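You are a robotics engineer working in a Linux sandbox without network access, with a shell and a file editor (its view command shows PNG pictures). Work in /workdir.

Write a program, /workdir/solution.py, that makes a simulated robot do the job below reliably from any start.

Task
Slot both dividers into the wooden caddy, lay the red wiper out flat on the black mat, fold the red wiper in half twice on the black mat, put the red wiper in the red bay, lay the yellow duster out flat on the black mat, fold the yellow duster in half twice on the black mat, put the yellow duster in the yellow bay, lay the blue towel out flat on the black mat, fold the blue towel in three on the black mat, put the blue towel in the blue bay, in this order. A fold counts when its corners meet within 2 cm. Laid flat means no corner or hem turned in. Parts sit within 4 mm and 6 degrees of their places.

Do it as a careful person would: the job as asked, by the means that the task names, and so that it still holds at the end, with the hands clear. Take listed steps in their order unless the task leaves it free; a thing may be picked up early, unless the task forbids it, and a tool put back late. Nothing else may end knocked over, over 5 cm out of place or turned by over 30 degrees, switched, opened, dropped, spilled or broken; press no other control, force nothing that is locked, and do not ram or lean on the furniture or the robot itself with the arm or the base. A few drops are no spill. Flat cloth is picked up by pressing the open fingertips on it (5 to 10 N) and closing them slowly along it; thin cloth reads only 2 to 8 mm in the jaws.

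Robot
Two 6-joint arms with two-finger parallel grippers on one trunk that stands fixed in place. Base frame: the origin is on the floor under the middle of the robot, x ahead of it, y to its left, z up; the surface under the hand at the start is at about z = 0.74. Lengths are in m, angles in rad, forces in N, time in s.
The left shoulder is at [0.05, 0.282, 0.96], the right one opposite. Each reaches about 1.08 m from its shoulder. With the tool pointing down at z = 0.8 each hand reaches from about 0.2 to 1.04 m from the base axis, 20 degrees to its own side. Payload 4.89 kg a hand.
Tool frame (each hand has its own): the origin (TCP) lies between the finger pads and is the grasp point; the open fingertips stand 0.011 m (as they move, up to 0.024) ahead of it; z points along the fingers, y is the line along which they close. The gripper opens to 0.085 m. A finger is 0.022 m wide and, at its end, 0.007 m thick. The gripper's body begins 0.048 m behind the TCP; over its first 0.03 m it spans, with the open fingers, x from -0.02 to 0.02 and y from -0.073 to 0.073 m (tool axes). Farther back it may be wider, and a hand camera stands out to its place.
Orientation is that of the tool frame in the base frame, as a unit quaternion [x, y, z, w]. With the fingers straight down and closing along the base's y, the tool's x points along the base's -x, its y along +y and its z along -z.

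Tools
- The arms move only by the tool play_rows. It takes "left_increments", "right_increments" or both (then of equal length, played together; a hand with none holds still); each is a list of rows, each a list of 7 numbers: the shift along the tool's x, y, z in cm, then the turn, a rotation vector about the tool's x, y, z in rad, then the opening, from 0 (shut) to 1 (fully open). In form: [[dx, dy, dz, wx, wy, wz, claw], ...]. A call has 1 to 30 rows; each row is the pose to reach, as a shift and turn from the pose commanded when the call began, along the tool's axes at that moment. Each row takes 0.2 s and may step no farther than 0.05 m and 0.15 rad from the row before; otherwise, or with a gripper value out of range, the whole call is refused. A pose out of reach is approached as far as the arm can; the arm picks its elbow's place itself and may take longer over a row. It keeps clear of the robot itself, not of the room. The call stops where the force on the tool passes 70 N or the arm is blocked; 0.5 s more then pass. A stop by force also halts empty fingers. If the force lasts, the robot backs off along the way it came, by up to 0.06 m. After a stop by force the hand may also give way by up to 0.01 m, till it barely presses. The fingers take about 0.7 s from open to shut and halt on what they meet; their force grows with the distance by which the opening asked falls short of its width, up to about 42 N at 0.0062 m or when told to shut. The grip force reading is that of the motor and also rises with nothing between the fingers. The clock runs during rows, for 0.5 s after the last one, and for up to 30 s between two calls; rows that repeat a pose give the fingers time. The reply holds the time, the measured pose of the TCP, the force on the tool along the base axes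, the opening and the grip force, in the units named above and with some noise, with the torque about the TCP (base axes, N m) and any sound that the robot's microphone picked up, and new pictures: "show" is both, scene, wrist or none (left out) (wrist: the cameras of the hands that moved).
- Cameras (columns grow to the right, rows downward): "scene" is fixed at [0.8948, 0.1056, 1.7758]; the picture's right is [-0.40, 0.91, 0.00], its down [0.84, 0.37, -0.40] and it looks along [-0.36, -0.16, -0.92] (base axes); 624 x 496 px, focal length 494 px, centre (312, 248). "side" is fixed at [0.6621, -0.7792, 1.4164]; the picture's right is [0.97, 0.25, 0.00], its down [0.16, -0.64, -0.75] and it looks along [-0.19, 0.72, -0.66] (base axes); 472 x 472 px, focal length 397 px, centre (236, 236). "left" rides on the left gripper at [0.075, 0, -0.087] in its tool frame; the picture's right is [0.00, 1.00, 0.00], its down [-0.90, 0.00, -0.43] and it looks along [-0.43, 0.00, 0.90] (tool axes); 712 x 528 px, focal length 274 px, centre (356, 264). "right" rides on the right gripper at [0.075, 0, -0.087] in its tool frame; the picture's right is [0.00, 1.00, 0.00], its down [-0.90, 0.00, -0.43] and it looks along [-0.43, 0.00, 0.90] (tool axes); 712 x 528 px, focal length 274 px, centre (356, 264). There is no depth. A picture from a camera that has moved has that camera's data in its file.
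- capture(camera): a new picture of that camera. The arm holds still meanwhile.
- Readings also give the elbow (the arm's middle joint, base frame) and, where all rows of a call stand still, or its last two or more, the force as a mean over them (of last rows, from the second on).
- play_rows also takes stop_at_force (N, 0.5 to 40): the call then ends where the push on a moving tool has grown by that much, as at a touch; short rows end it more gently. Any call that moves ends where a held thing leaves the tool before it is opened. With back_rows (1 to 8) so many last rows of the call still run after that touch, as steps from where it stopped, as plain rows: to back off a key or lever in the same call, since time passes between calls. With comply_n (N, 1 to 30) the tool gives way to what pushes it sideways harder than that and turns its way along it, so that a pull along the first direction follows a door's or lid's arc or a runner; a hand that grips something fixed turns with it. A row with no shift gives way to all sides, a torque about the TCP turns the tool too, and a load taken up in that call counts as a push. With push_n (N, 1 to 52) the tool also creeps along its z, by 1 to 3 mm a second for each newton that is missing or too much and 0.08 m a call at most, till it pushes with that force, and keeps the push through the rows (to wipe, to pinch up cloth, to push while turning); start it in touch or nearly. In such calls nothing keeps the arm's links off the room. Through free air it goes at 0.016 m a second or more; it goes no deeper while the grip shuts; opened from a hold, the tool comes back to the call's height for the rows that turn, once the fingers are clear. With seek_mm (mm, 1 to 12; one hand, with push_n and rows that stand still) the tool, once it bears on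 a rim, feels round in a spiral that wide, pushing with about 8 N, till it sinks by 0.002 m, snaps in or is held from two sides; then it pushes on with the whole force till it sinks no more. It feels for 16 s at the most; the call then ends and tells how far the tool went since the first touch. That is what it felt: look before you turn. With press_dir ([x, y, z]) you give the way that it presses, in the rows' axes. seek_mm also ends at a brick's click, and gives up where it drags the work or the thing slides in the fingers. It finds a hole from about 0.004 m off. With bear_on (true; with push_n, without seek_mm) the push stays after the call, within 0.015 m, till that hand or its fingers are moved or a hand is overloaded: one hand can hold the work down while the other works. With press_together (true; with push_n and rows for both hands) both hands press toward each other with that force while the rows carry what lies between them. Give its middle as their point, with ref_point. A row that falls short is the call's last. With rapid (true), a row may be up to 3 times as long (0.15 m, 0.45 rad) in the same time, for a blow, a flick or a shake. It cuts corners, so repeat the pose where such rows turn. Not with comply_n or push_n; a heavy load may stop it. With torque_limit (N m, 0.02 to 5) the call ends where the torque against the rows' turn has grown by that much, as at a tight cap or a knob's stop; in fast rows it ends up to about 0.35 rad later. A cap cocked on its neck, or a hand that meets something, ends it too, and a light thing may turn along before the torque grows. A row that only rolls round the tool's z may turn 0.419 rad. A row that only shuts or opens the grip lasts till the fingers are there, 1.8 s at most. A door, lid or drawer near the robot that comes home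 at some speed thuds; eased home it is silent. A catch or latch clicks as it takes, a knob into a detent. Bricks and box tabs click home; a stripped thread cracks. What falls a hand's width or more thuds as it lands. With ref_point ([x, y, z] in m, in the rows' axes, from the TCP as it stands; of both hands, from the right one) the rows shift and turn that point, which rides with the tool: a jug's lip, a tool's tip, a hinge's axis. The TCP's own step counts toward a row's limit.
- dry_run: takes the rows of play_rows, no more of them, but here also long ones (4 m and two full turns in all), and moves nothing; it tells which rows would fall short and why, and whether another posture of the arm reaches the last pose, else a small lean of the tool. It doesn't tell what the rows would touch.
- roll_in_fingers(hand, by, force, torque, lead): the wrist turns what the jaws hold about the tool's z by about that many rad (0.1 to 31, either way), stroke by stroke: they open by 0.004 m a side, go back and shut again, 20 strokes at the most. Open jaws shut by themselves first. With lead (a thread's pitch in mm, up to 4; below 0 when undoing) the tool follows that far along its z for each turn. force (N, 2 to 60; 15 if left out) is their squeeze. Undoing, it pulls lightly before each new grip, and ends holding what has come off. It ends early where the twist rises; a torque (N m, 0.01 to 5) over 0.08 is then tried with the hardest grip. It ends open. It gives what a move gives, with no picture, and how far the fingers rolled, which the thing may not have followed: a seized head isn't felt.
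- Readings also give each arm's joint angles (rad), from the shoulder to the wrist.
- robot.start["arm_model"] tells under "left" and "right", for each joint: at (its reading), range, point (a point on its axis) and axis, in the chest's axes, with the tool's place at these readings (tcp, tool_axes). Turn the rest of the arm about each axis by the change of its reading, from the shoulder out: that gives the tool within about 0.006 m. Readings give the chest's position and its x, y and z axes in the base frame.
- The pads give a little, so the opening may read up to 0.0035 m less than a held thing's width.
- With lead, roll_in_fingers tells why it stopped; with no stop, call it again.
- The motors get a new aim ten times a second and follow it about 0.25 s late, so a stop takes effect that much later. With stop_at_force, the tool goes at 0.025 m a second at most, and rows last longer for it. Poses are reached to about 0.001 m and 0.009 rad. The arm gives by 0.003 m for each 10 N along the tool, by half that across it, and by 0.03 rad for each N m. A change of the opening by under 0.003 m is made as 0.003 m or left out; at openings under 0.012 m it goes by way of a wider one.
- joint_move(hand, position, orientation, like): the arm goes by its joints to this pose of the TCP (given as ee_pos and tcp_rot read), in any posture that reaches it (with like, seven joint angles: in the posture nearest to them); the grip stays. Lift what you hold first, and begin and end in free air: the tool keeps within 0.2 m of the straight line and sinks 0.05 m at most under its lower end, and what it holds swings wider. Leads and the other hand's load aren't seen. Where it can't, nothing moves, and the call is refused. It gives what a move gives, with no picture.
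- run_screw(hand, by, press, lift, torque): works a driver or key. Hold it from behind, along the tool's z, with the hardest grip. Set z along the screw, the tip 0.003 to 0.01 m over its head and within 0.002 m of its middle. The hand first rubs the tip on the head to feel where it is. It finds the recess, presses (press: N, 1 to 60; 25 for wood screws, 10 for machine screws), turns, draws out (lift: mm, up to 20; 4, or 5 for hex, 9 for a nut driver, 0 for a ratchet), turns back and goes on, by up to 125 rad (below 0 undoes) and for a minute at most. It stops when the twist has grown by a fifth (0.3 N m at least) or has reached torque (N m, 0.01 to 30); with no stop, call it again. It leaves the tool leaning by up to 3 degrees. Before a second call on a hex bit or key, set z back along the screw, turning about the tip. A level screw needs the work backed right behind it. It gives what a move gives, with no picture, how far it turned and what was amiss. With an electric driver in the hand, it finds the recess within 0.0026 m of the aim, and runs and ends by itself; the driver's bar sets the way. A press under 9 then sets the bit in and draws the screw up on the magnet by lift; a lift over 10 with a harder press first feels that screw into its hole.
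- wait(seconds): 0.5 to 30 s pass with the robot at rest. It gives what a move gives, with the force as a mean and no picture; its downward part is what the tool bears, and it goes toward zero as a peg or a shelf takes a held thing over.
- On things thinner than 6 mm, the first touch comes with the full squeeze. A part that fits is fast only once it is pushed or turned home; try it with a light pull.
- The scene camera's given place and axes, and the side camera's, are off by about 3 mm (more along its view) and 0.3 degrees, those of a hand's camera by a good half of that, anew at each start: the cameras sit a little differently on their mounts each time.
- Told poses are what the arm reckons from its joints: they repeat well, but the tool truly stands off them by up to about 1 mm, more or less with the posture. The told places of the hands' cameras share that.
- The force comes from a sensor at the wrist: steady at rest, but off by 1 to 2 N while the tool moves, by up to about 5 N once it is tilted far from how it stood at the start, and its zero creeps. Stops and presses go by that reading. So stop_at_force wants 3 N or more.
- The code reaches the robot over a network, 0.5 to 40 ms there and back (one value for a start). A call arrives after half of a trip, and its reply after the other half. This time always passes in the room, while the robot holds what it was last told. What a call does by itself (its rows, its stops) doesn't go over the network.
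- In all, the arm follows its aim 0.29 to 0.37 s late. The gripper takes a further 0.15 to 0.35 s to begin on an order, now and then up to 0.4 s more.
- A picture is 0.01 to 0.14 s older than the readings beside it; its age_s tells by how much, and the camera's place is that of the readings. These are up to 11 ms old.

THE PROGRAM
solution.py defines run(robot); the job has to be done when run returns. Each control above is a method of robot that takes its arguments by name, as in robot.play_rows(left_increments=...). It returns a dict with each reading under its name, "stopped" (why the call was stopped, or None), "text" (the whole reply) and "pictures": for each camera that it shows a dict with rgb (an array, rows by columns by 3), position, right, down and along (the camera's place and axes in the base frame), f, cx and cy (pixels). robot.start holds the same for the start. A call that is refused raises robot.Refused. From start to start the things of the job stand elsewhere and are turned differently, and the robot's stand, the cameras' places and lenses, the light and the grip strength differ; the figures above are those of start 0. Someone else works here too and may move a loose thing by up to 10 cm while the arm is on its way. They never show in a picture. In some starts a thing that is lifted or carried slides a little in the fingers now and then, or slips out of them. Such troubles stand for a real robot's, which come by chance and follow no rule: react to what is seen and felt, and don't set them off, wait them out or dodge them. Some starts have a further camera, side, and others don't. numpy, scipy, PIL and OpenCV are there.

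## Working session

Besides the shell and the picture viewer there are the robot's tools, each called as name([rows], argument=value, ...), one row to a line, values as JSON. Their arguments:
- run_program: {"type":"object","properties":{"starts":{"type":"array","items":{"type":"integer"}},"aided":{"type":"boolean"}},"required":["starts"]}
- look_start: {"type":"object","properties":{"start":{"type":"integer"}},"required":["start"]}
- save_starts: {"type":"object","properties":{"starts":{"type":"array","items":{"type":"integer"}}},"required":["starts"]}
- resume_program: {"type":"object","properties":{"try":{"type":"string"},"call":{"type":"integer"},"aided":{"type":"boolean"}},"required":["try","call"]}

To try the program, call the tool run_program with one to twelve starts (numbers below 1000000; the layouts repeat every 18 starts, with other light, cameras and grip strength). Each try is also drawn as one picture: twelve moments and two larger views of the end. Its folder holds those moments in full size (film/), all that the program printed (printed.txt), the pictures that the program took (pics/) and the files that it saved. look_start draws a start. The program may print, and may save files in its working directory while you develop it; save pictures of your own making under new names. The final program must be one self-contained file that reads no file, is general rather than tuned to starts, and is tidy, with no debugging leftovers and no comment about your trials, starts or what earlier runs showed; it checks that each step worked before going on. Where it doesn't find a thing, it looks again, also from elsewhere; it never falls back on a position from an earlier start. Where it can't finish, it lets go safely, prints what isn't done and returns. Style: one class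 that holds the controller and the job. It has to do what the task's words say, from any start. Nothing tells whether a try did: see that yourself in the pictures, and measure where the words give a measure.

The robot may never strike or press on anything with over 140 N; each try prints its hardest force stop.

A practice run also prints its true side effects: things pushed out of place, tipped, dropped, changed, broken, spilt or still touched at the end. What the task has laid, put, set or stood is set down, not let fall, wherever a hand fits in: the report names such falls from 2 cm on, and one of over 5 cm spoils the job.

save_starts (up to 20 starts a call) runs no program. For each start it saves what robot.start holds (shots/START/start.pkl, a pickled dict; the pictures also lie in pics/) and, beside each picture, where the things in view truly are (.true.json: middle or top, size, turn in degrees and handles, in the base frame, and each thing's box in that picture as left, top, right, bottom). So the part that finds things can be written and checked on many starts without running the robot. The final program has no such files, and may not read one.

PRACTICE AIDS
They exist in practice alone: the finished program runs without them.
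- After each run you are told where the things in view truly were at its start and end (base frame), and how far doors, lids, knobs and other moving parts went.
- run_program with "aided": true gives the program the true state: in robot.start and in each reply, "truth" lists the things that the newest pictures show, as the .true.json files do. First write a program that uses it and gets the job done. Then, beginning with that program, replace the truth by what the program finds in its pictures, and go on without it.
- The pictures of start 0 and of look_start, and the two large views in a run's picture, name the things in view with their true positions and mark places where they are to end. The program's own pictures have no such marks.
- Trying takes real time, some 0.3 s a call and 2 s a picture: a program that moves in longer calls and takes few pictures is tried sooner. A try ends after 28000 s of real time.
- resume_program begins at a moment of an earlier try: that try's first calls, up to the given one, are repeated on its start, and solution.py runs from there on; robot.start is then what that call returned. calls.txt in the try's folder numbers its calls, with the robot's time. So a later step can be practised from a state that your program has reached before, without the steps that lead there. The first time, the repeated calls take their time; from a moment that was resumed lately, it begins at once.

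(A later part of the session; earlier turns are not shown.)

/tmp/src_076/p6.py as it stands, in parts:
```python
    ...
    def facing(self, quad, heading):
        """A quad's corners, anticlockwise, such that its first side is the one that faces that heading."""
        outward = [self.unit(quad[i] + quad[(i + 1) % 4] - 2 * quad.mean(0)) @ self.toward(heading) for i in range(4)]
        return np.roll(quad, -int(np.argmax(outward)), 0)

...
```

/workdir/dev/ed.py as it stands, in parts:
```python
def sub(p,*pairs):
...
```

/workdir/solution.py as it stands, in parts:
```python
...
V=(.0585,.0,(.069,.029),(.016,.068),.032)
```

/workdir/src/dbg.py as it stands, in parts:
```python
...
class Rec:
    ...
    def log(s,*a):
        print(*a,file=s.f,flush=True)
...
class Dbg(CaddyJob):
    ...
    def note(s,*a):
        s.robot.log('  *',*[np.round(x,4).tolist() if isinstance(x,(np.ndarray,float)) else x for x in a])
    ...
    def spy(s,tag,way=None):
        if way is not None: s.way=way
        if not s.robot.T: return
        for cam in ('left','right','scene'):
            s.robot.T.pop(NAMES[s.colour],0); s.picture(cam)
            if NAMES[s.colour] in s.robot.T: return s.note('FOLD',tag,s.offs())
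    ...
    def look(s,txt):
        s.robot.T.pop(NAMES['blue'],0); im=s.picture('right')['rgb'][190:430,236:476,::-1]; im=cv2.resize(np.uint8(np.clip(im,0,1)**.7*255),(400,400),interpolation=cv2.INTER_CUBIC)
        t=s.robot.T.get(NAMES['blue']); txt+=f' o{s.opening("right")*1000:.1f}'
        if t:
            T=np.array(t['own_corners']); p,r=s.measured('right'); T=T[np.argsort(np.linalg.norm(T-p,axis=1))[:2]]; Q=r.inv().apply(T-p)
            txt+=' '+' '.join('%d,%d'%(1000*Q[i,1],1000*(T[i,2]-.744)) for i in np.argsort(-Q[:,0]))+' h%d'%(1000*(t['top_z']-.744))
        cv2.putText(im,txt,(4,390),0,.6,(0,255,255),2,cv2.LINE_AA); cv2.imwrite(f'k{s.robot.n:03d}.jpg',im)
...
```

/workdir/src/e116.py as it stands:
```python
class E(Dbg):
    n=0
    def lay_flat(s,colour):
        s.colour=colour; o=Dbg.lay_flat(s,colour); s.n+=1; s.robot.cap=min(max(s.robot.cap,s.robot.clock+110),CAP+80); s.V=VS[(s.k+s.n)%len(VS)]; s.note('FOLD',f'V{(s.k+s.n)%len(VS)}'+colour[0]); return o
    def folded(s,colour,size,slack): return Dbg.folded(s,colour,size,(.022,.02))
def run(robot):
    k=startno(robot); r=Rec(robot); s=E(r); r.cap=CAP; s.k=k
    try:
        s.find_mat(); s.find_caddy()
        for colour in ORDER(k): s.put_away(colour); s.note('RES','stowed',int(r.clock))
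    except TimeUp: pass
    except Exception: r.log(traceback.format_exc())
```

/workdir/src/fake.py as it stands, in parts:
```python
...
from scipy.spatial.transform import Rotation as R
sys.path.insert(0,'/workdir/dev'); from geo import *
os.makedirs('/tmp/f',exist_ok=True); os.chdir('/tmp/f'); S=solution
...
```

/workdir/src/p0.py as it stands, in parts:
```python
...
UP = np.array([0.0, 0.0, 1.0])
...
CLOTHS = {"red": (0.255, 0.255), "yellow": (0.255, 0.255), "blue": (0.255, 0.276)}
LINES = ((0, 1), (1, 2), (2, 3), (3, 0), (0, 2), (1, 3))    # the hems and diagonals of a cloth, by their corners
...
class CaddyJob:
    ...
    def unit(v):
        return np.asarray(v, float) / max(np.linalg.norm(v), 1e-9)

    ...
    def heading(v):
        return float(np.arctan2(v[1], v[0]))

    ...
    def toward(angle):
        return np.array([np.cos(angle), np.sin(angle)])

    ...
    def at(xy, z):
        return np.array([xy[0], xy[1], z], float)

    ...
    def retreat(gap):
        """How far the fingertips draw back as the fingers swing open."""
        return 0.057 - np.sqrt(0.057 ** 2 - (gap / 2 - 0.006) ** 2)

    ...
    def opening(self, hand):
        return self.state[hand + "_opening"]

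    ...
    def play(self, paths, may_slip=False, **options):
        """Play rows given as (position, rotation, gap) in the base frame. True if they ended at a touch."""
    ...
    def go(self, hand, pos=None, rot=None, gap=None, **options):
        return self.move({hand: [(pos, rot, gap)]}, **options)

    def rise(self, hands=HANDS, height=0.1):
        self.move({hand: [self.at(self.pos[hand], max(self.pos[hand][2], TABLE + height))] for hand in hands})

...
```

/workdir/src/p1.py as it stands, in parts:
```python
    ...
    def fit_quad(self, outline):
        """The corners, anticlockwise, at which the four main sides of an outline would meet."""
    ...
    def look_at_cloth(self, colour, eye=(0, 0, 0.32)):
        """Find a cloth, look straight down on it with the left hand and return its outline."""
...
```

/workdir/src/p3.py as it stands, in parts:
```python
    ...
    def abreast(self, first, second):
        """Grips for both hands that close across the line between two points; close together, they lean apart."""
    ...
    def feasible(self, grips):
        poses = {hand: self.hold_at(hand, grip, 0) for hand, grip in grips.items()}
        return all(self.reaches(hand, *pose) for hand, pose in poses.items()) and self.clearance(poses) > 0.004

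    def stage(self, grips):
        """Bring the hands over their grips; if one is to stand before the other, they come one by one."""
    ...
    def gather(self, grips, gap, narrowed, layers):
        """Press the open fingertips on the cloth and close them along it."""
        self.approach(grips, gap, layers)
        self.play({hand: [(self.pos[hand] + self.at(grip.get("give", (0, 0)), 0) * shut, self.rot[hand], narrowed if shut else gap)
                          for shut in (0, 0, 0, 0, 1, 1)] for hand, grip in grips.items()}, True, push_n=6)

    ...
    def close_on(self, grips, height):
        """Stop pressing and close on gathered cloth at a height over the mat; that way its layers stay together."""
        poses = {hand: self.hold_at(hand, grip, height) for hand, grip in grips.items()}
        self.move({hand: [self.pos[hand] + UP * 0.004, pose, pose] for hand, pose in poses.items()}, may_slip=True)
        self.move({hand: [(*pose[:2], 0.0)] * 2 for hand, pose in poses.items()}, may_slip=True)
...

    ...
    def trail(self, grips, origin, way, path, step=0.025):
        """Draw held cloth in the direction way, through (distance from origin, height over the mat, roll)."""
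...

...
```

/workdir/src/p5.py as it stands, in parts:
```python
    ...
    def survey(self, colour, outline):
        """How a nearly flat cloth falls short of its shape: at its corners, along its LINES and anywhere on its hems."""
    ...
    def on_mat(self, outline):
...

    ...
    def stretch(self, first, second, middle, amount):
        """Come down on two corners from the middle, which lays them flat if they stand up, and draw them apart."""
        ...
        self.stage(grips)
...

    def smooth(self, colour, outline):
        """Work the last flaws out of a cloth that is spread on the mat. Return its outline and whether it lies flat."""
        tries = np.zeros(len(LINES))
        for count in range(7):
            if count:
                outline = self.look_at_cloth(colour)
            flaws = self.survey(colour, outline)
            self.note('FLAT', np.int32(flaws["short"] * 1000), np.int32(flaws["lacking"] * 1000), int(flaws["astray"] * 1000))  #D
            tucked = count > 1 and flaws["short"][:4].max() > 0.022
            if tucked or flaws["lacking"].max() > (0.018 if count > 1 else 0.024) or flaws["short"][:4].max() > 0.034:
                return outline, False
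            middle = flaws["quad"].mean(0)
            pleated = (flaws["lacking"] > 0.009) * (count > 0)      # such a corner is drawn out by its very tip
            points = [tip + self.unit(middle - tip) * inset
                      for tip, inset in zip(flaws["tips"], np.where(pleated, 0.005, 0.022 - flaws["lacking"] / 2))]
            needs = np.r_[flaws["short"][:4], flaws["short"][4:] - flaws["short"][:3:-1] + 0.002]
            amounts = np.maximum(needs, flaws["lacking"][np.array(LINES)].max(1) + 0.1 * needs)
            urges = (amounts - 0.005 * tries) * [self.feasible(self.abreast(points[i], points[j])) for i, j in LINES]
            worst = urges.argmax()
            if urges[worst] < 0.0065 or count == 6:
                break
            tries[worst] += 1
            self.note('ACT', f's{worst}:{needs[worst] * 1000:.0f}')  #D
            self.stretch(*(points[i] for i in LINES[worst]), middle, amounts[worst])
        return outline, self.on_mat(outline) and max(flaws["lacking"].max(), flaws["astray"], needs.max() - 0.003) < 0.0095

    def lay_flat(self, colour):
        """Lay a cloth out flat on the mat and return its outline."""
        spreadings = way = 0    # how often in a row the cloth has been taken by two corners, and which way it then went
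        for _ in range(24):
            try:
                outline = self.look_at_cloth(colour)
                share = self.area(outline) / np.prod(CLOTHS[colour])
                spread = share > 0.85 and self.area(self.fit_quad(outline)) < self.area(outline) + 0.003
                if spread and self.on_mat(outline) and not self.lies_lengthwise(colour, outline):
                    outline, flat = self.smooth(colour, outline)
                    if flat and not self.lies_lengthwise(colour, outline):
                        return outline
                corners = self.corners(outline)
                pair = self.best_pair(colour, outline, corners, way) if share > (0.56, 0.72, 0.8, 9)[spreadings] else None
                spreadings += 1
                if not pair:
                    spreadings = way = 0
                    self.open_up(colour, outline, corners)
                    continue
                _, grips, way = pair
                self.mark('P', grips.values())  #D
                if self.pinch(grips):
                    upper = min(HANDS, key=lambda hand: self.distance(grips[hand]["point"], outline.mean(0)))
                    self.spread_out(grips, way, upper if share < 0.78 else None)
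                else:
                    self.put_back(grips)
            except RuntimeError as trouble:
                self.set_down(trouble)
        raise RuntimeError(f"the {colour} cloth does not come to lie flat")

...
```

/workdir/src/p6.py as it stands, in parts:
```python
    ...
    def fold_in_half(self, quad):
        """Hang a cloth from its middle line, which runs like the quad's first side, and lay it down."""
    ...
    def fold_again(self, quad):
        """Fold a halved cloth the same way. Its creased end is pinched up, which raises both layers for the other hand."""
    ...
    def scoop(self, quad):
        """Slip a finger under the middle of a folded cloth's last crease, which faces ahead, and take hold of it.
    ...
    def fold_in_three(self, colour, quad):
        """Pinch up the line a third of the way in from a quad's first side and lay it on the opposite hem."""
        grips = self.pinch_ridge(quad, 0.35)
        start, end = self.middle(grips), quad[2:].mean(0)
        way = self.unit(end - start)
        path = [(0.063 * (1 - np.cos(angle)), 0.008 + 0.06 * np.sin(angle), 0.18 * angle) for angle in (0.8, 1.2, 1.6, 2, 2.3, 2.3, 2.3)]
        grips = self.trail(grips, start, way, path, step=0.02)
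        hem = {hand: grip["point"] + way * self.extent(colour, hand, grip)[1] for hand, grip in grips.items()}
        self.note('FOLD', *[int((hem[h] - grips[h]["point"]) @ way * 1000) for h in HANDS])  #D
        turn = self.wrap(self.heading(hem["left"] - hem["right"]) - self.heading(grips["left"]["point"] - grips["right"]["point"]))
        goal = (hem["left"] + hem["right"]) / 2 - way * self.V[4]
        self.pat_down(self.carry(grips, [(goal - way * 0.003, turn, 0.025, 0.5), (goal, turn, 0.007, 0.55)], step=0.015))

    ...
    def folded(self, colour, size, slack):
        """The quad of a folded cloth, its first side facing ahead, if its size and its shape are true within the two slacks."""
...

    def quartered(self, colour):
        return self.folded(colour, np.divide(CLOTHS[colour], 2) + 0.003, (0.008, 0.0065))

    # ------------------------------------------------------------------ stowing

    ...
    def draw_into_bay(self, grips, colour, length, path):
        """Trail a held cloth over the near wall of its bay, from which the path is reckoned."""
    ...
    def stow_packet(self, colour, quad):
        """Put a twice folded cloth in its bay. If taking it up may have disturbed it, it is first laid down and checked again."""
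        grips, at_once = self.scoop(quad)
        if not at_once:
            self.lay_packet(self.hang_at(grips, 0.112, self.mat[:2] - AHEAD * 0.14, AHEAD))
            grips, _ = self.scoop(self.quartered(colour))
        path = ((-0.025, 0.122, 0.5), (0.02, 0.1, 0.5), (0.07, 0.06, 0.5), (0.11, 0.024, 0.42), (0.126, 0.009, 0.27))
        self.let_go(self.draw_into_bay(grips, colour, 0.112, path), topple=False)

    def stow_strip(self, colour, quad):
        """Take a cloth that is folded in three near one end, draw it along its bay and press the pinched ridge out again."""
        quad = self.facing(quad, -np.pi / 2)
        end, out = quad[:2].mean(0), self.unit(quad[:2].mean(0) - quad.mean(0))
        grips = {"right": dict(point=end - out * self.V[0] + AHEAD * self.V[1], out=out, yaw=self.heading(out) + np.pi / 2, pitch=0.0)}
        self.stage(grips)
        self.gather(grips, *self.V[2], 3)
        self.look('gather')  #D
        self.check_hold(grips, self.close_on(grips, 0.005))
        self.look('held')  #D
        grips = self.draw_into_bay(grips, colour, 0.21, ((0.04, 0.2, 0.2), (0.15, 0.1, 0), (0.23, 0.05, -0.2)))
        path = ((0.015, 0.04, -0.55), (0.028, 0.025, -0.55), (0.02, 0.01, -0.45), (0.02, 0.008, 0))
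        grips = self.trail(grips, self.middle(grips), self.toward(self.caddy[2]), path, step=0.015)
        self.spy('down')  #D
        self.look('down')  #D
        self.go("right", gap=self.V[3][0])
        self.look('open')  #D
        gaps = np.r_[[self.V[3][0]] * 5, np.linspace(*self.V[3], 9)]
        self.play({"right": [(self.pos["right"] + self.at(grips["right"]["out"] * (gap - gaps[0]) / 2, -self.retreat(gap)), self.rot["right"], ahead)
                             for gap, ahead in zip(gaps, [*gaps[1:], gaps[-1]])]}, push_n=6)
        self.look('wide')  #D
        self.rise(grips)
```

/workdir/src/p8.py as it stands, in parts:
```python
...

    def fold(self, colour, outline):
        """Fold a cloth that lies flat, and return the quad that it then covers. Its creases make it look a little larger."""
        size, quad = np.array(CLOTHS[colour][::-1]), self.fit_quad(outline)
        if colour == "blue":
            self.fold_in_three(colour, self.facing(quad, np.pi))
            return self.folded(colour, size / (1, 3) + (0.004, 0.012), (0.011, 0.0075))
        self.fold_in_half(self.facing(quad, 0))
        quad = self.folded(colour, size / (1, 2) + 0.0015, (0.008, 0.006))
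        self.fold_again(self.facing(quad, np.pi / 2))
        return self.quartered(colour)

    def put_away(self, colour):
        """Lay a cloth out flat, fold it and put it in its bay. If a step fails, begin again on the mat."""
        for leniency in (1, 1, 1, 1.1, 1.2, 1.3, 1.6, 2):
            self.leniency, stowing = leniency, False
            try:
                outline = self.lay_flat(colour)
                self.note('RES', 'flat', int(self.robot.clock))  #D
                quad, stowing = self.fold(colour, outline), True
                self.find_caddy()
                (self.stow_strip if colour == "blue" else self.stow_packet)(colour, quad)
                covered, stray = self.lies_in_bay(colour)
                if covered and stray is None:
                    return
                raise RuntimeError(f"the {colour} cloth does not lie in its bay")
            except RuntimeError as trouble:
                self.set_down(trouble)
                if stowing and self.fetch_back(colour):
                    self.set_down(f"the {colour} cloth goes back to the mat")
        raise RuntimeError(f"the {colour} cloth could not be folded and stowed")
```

```bash
cd /workdir; cat src/p1.py
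```

```text
    # ------------------------------------------------------------------ seeing

    def picture(self, camera):
        """A new picture, freed of the mount's error and of the colour cast that the grey table first had."""
        pic = self.robot.capture(camera=camera)["pictures"][camera]
        pic = dict(pic, rgb=np.float32(pic["rgb"]) / 255)
        if camera in self.mounts:
            pic["position"] = pic["position"] + self.rot[camera].apply(self.mounts[camera])
        if camera not in self.casts:
            pixels, cast = self.top_view(pic, np.array([0.62, 0, TABLE]), 0.28, 0.004).reshape(-1, 3), 1
            for _ in range(2):
                grey = pixels[(pixels / cast).min(1) > np.maximum(0.2, 0.72 * (pixels / cast).max(1))]
                if len(grey):
                    cast = np.median(grey[grey[:, 1] > 0.7 * np.percentile(grey[:, 1], 90)], axis=0)
                    cast /= cast.mean()
            self.casts[camera] = cast
        return dict(pic, rgb=pic["rgb"] / self.casts[camera])

    @staticmethod
    def project(pic, points):
        rays = np.asarray(points, float) - pic["position"]
        depth = np.maximum(rays @ pic["along"], 1e-6)
        return np.stack([pic["cx"] - 0.5 + pic["f"] * (rays @ pic["right"]) / depth,
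                         pic["cy"] - 0.5 + pic["f"] * (rays @ pic["down"]) / depth], -1).astype(np.float32)

    def sample(self, pic, points):
        """The colours (0 to 1) that a picture shows at a grid of points in space."""
        return cv2.remap(pic["rgb"], self.project(pic, points), None, cv2.INTER_LINEAR)

    def top_view(self, pic, centre, half, cell=0.001):
        """The level square around centre as seen from above; rows run along x and columns along y."""
        ticks = np.arange(-half, half + cell / 2, cell)
        return self.sample(pic, centre + np.stack(np.broadcast_arrays(ticks[:, None], ticks[None, :], 0), -1))

    @staticmethod
    def shades(view):
        """Hue, saturation and value of a view."""
        return cv2.split(cv2.cvtColor(cv2.GaussianBlur(view, (0, 0), 0.8), cv2.COLOR_RGB2HSV))

    def colour_mask(self, view, colour, least=None):
        hue, saturation, value = self.shades(view)
        middle, spread, usual = COLOURS[colour]
        return (np.abs(self.wrap(hue - middle, 360)) < spread) & (saturation > (least or usual)) & (value * saturation > 0.04)

    @staticmethod
    def area(outline):
        following = np.roll(outline, -1, 0)
        return 0.5 * float(np.sum(outline[:, 0] * following[:, 1] - outline[:, 1] * following[:, 0]))

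    def outlines(self, mask, centre, half, cell=0.001, least=0.002):
        """The blobs of a top view, largest first, each as an anticlockwise ring of points 1 mm apart."""
        mask = cv2.morphologyEx(mask.astype(np.uint8), cv2.MORPH_CLOSE, np.ones((3, 3), np.uint8))
        found = []
        for contour in cv2.findContours(mask, cv2.RETR_EXTERNAL, cv2.CHAIN_APPROX_NONE)[0]:
            if cv2.contourArea(contour) * cell ** 2 > least:
                ring = ndimage.gaussian_filter1d(contour[:, 0, ::-1] * cell + centre[:2] - half, 1, axis=0, mode="wrap")
                ring = np.vstack([ring, ring[:1]])
                run = np.r_[0, np.cumsum(np.linalg.norm(np.diff(ring, axis=0), axis=1))]
                ring = np.stack([np.interp(np.arange(0, run[-1], 0.001), run, column) for column in ring.T], 1)
                found.append(ring if self.area(ring) > 0 else ring[::-1])
        return sorted(found, key=self.area, reverse=True)

    @staticmethod
    def fit_line(points):
        """A point on the line through the points, and its direction from the first to the last."""
        middle = points.mean(0)
        direction = np.linalg.svd(points - middle, full_matrices=False)[2][0]
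        return middle, direction * np.sign(direction @ (points[-1] - points[0]) + 1e-12)

    @staticmethod
    def crossing(first, second):
        (p, u), (q, v) = first, second
        return p + u * np.linalg.lstsq(np.stack([u, -v], 1), q - p, rcond=None)[0][0]

    def fit_quad(self, outline):
        """The corners, anticlockwise, at which the four main sides of an outline would meet."""
        quad = cv2.boxPoints(cv2.minAreaRect((outline * 1000).astype(np.float32))).astype(float) / 1000
        quad = quad if self.area(quad) > 0 else quad[::-1]
        for band in (0.03, 0.008):
            lines = []
            for start, end in zip(quad, np.roll(quad, -1, 0)):
                along = self.unit(end - start)
                share = (outline - start) @ along / max(self.distance(start, end), 1e-6)
                near = (np.abs(share - 0.5) < 0.38) & (np.abs((outline - start) @ self.left_of(along)) < band)
                points = outline[near][np.argsort(share[near])]
                lines.append(self.fit_line(points) if len(points) > 20 else (start, along))
            quad = np.array([self.crossing(lines[i - 1], lines[i]) for i in range(4)])
        return quad

    def facing(self, quad, heading):
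        """A quad's corners, anticlockwise, such that its first side is the one that faces that heading."""
        outward = [self.unit(quad[i] + quad[(i + 1) % 4] - 2 * quad.mean(0)) @ self.toward(heading) for i in range(4)]
        return np.roll(quad, -int(np.argmax(outward)), 0)

    def straight_run(self, points):
        """How far a row of points runs on straight from its first one."""
        for count in range(12, len(points), 3):
            normal = self.left_of(self.unit(points[count] - points[0]))
            if np.abs((points[:count] - points[0]) @ normal).max() > 0.002 + 0.00003 * count:
                return count / 1000
        return len(points) / 1000

    def corners(self, outline):
        """The points of a cloth's outline. Their doubt is near 0 where they look like a corner lying free."""
        before, after = outline - np.roll(outline, 10, 0), np.roll(outline, -10, 0) - outline
        bend = np.arctan2(before[:, 0] * after[:, 1] - before[:, 1] * after[:, 0], np.sum(before * after, 1))
        found = []
        for index in np.flatnonzero((bend > 0.6) & (bend == ndimage.maximum_filter1d(bend, 21, mode="wrap"))):
            arms = [outline[(index + way * np.arange(3, len(outline) // 2)) % len(outline)] for way in (1, -1)]
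            runs = [self.straight_run(arm) for arm in arms]
            lines = [self.fit_line(arm[1:int(1000 * np.clip(run - 0.005, 0.022, 0.045))]) for arm, run in zip(arms, runs)]
            sides = [direction for _, direction in lines]
            angle = np.degrees(np.arccos(np.clip(sides[0] @ sides[1], -1, 1)))
            blunt = self.distance(self.crossing(*lines), outline[index])
            doubt = (abs(angle - 89) / 12 + min(max(blunt - 0.002, 0) / 0.003, 2)
                     + sum(max(0.06 - run, 0) / 0.025 for run in runs))
            found.append(dict(index=index, point=outline[index], sides=sides, runs=runs, angle=angle, doubt=doubt))
        return found

    def cloth_outline(self, pic, colour, around, half=0.33):
        """The outline of the cloth nearest to a place, or None. The caddy, trays and what is off the table are left out."""
        centre, cell = self.at(around, self.mat[2] + 0.002), half / 330
        view = self.top_view(pic, centre, half, cell)
        mask = np.uint8(self.colour_mask(view, colour))
        mask[:max(0, int((self.mat[0] - MAT_SIZE / 2 - 0.06 - centre[0] + half) / cell))] = 0
        self.blank(mask, pic, centre, cell, np.add(CADDY, (0, 0, 0.01, 0.01)), (TABLE, RIM))
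        found = []
        for outline in self.outlines(mask, centre, half, cell, least=0.004):
            boxy = self.area(outline) > 0.85 * np.prod(cv2.minAreaRect(np.float32(outline))[1])
            if self.area(outline) < 0.09 and not (boxy and self.distance(outline.mean(0), self.mat) > 0.36):
                found.append(outline)
        self.view = view, centre[:2] - half, pic  #D
        return min(found, key=lambda outline: self.distance(outline.mean(0), around), default=None)

    def blank(self, mask, pic, centre, cell, box, heights):
        """Clear what a box of the caddy covers in the mask of a top view."""
        eye = pic["position"]
        corners = np.vstack([eye[:2] + (self.placed(self.caddy, self.box_corners(box)) - eye[:2])
                             * (eye[2] - centre[2]) / (eye[2] - z) for z in heights])
        cells = (corners - centre[:2])[:, ::-1] / cell + len(mask) / 2
        cv2.fillConvexPoly(mask, cv2.convexHull(np.int32(cells)), 0)

    def look_at_cloth(self, colour, eye=(0, 0, 0.32)):
        """Find a cloth, look straight down on it with the left hand and return its outline."""
        for shift in ((0, 0), (0.25, 0), (0.1, 0.3), (0.3, 0.3), (0.25, -0.15)):
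            around = self.mat[:2] + shift
            for _ in range(3):
                pos = self.at(around, TABLE) + (eye if self.distance(around, self.mat) < 0.15 else UP * 0.26)
                self.move({"left": [(self.nearest("left", pos), self.down(), JAW)] * 3, "right": [self.aside("right")]}, **BRISK)
                pic = self.picture("left")
                outline = self.cloth_outline(pic, colour, self.mat, 0.66)
                if outline is not None:
                    outline = self.cloth_outline(pic, colour, outline.mean(0))
                if outline is None:
                    break
                if self.distance(outline.mean(0), around) < 0.12:
                    self.draw(outline, colour)  #D
                    return outline
                around = outline.mean(0)
        raise RuntimeError(f"the {colour} cloth is not in sight")
```

```bash
cd /workdir; cat > dev/sm.py <<'EOF'
import glob,re,sys,numpy as np
for r in sorted(glob.glob('/workdir/runs/'+sys.argv[1]),key=lambda r:(r[14:17],int(r.split('start')[1]))):
    out=[]
    for l in open(r+'/log.txt').read().split('\n'):
        if l.startswith('  * truth'): T=np.array(eval(l.split(None,5)[5]))
        if l.startswith('  * FLAT'):
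            a=re.findall(r'\[.*?\]',l); sh,la=eval(a[0]),eval(a[1]); out.append(f'{max(sh[:4])}/{max(la)}{"abcd"[np.argmax(la)]}/z{int(T[:,2].max()*1000-743.5)}')
        if l.startswith('  * ACT P') and out and out[-1] not in 'P|': out.append('P')
        if l.startswith('  * RES flat'): out.append('|')
    print(r[23:],' '.join(out))
EOF
python3 dev/sm.py '119_*'
```

```text
0 10/7b/z13 6/6b/z13 2/3b/z9 | 70/22d/z3 P 40/16d/z3 P 18/8c/z18 13/8c/z16 10/7c/z16 |
1 12/5b/z4 9/4b/z4 8/3b/z4 6/2b/z4 4/2a/z4 | 18/8c/z13
3 14/6a/z5 4/5b/z3 | 21/7a/z2 15/7a/z2 17/6c/z1 15/7c/z1 17/6c/z1 16/7c/z1 17/7c/z1 P 16/8a/z1 17/7a/z1 14/7c/z1 14/7a/z1 12/7c/z1 12/6a/z1 9/7c/z1 |
5 14/6b/z6 7/4a/z5 4/3a/z5 | 20/18d/z2 11/14d/z1 12/11d/z2 11/12d/z2 9/11d/z2 8/11d/z2 10/10d/z2 P 10/12d/z1 9/11d/z1 13/10d/z1 9/10d/z1 9/10d/z1 9/10d/z1 P
7 13/11c/z1 10/5c/z1 7/4b/z1 3/4b/z1 | 32/9d/z3 42/9d/z1 P 35/9d/z13 P 49/11b/z13 P
9 31/5c/z1 31/5c/z1 31/5c/z1 P 37/10d/z1 P 26/4b/z1 26/5d/z1 26/4b/z1 P 11/7b/z6 9/6d/z3 6/5b/z3 | 22/7a/z2
10 33/11c/z9 13/6c/z6 6/5a/z6 4/5a/z5 | 6/5a/z4 3/5d/z4 | 11/5b/z3 7/4a/z2 4/3a/z3 |
11 12/4a/z2 8/4c/z4 8/4c/z4 | 10/8a/z14
12 7/7d/z1 4/5a/z1 | 14/8b/z6 10/6b/z5 9/5b/z5 | 14/14a/z12 18/15a/z13 15/13a/z9 13/11a/z8 11/8a/z8 11/9a/z8 P 17/11a/z8 15/9a/z8 14/9a/z8 14/9a/z8 12/8a/z8 10/8a/z8 |
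13 22/15b/z1 12/10b/z1 11/9b/z1 8/4c/z2 6/5b/z1 | 11/10a/z2 8/6b/z1 5/5b/z1 | 19/5a/z1 8/6b/z1 4/4b/z1 |
15 7/8d/z12 4/4d/z12 2/3d/z11 | 19/7b/z3 9/4b/z3 9/3b/z3 | 40/9b/z1 P
17 16/11c/z14 11/7c/z13 9/7c/z13 | 6/6a/z2 0/3a/z2 |
```

```bash
cd /workdir; cat > /tmp/e.py <<'EOF'
import sys; sys.path.insert(0,'/workdir/dev')
from ed import sub
sub('p6.py',
("    def stow_strip(", None),
'''    def pinch_strip(self, quad):
        """Pinch up all layers of a cloth that is folded in three, near its right end."""
        quad = self.facing(quad, -np.pi / 2)
        end, out = quad[:2].mean(0), self.unit(quad[:2].mean(0) - quad.mean(0))
        for inset in (0.0585, 0.0555, 0.0615):
            grips = {"right": dict(point=end - out * inset, out=out, yaw=self.heading(out) + np.pi / 2, pitch=0.0)}
            self.stage(grips)
            self.gather(grips, 0.069, 0.029, 3)
            self.look('gather')  #D
            if self.close_on(grips, 0.005) and 0.003 < self.opening("right") < 0.0085:
                self.look('held')  #D
                return grips
            self.look('bad')  #D
            self.go("right", self.pos["right"] - UP * 0.016, may_slip=True)
            self.press_out(out)
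            end = end + out * 0.01
        raise RuntimeError("the folded cloth cannot be taken up")

    def press_out(self, way):
        """Let go of a thick ridge, press the fingers down beside it and draw it flat, the given way."""
        gaps = np.r_[[0.016] * 5, np.linspace(0.016, 0.068, 9)]
        self.go("right", gap=gaps[0])
        self.play({"right": [(self.pos["right"] + self.at(way * (gap - gaps[0]) / 2, -self.retreat(gap)), self.rot["right"], ahead)
                             for gap, ahead in zip(gaps, [*gaps[1:], gaps[-1]])]}, push_n=6)
        self.look('wide')  #D
        self.rise(["right"])

    def stow_strip(self, colour, quad):
        """Draw a cloth that is folded in three along its bay, and set the held end down pointing ahead."""
        path = ((0.04, 0.2, 0.2), (0.15, 0.1, 0), (0.22, 0.05, -0.2))
        grips, way = self.draw_into_bay(self.pinch_strip(quad), colour, 0.21, path), self.toward(self.caddy[2])
        path = ((0.015, 0.04, -0.55), (0.028, 0.025, -0.55), (0.02, 0.01, -0.45), (0.02, 0.008, 0))
        self.trail(grips, self.middle(grips), way, path, step=0.015)
        self.spy('down')  #D
        self.press_out(way)
''',
"- way * self.V[4]\n", "- way * self.V\n",
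("    def quartered(", "    # ------------------------------------------------------------------ stowing"),
'''    def finished(self, colour):
        """The quad of a cloth after its last fold. Its creases make it look a little larger."""
        if colour == "blue":
            return self.folded(colour, np.divide(CLOTHS[colour][::-1], (1, 3)) + (0.004, 0.008), (0.009, 0.0075))
        return self.folded(colour, np.divide(CLOTHS[colour], 2) + 0.0015, (0.007, 0.0055))

''',
"self.scoop(self.quartered(colour))","self.scoop(self.finished(colour))",
'''    def pinch_strip(self, quad):
        """Pinch up all layers of a cloth that is folded in three, near its right end."""
        quad = self.facing(quad, -np.pi / 2)
        end, out = quad[:2].mean(0), self.unit(quad[:2].mean(0) - quad.mean(0))
        for inset in (0.0585, 0.0555, 0.0615):
''','''    def pinch_strip(self, colour, quad):
        """Pinch up all layers of a cloth that is folded in three, near its right end."""
        for inset in (0.0585, 0.0555, 0.0615):
            end = self.facing(quad, -np.pi / 2)[:2].mean(0)
            out = self.unit(end - quad.mean(0))
''',
'''            self.press_out(out)
            end = end + out * 0.01
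''','''            self.press_out(out)
            quad = self.finished(colour)
''',"self.pinch_strip(quad)","self.pinch_strip(colour, quad)")
sub('p8.py',("    def fold(self","    def put_away("),
'''    def fold(self, colour, outline):
        """Fold a cloth that lies flat, and return the quad that it then covers."""
        quad = self.fit_quad(outline)
        if colour == "blue":
            self.fold_in_three(colour, self.facing(quad, np.pi))
        else:
            self.fold_in_half(self.facing(quad, 0))
            quad = self.folded(colour, np.divide(CLOTHS[colour], (1, 2)) + 0.0015, (0.008, 0.006))
            self.fold_again(self.facing(quad, np.pi / 2))
        return self.finished(colour)

''')
sub('p5.py',
("    def smooth(self","    def lay_flat("),
'''    def corner_heights(self, colour, tips):
        """How high the corners of a spread cloth stand, by how far they shift in a view from the side."""
        shifts = (tips - self.survey(colour, self.look_at_cloth(colour, (0, 0.2, 0.32)))["tips"])[:, 1]
        return 2 * (shifts - np.sort(shifts)[1])

    def smooth(self, colour, outline, slack):
        """Work the last flaws out of a cloth that is spread on the mat. Return its outline and whether it lies flat."""
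        tries = np.zeros(len(LINES))
        for count in range(7):
            if count:
                outline = self.look_at_cloth(colour)
            flaws = self.survey(colour, outline)
            short, lacking, middle = flaws["short"], flaws["lacking"], flaws["quad"].mean(0)
            self.note('FLAT', np.int32(short * 1000), np.int32(lacking * 1000), int(flaws["astray"] * 1000))  #D
            if lacking.max() > (0.018 if count > 1 else 0.024) or short[:4].max() > (0.022 if count > 1 else 0.034):
                return outline, False
            if lacking.max() < 0.009 and short[:4].max() < 0.014:
                lacking = np.clip(self.corner_heights(colour, flaws["tips"]) - 0.003, lacking, 0.012)
                self.note('HIGH', np.int32(lacking * 1000))  #D
            kinked = (lacking > 0.0065) * (count > 0)       # such a corner is drawn out by its very tip
            insets = np.where(kinked, (-0.002, 0.005)[count % 2], 0.022 - lacking / 2)
            points = [tip + self.unit(middle - tip) * inset for tip, inset in zip(flaws["tips"], insets)]
            needs = np.r_[short[:4], short[4:] - short[:3:-1] + 0.002]
            amounts = np.maximum(needs, lacking[np.array(LINES)].max(1) + 0.1 * needs)
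            urges = (amounts - 0.005 * tries) * [self.feasible(self.abreast(points[i], points[j])) for i, j in LINES]
            worst = urges.argmax()
            if urges[worst] < 0.0065 or count == 6:
                break
            tries[worst] += 1
            self.note('ACT', f's{worst}:{needs[worst] * 1000:.0f}')  #D
            self.stretch(*(points[i] for i in LINES[worst]), middle, amounts[worst])
        return outline, self.on_mat(outline) and lacking.max() < slack and max(flaws["astray"], needs.max() - 0.003) < 0.0095

''',
"        for _ in range(24):\n","        slacks = iter((0.007, 0.008) * (self.leniency == 1))    # how far a corner may be out at the first tries\n        for _ in range(24):\n",
"self.smooth(colour, outline)","self.smooth(colour, outline, next(slacks, 0.0125))",
"max(flaws[\"astray\"], needs.max() - 0.003) < 0.0095","max(*flaws[\"lacking\"], flaws[\"astray\"], needs.max() - 0.003) < 0.0095")
EOF
python3 /tmp/e.py; grep -n "self.V" src/p?.py
sed -i "s/if l.startswith('  \* ACT P')/if l.startswith('  * HIGH'): la=eval(l[9:]); out[-1]+=f'H{max(la)}{\"abcd\"[np.argmax(la)]}'\n        if l.startswith('  * ACT P')/" dev/sm.py
sh dev/v.sh e116.py CAP=600 "ORDER=lambda k:[['blue','yellow','red'],['blue','red','yellow']][k%2]" "VS=[.006,.011]"; sed -i 's/s.st\[h+._opening.\]=max(0.003,/s.st[h+"_opening"]=max(0.0035,/' src/fake.py; timeout 900 python3 src/fake.py 0 7 17 2>&1 | tail -20
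```

```text
src/p6.py:101:        goal = (hem["left"] + hem["right"]) / 2 - way * self.V
0 600 S; Sh249; P; P; P; s4:7; s5:24; s1:1; s3:1; s2:1; P; P; s5:9; s4:-3; s3:2; s1:3; s2:1; s0:1; S; Sh249; P; P; P {'reach left stretch/press', 'reach left stretch/leave'}
7 676 S; Sh249; P; P; P; s1:10; s0:16; s4:3; s5:1; s2:1; s3:2; S; Sh249; P; P; P; s1:13; s4:11; P; P {'touch pinch/lifts', 'touch pinch/gather'}
17 601 S; Sh249; P; P; P; s4:27; s2:0; s5:1; s3:1; s1:1; S; Sh249; P; P; P; s0:14; s5:-5; s1:2; s4:2; s2:2; s3:1; P; P {'reach left stretch/press', 'reach left drag_down/release'}
```

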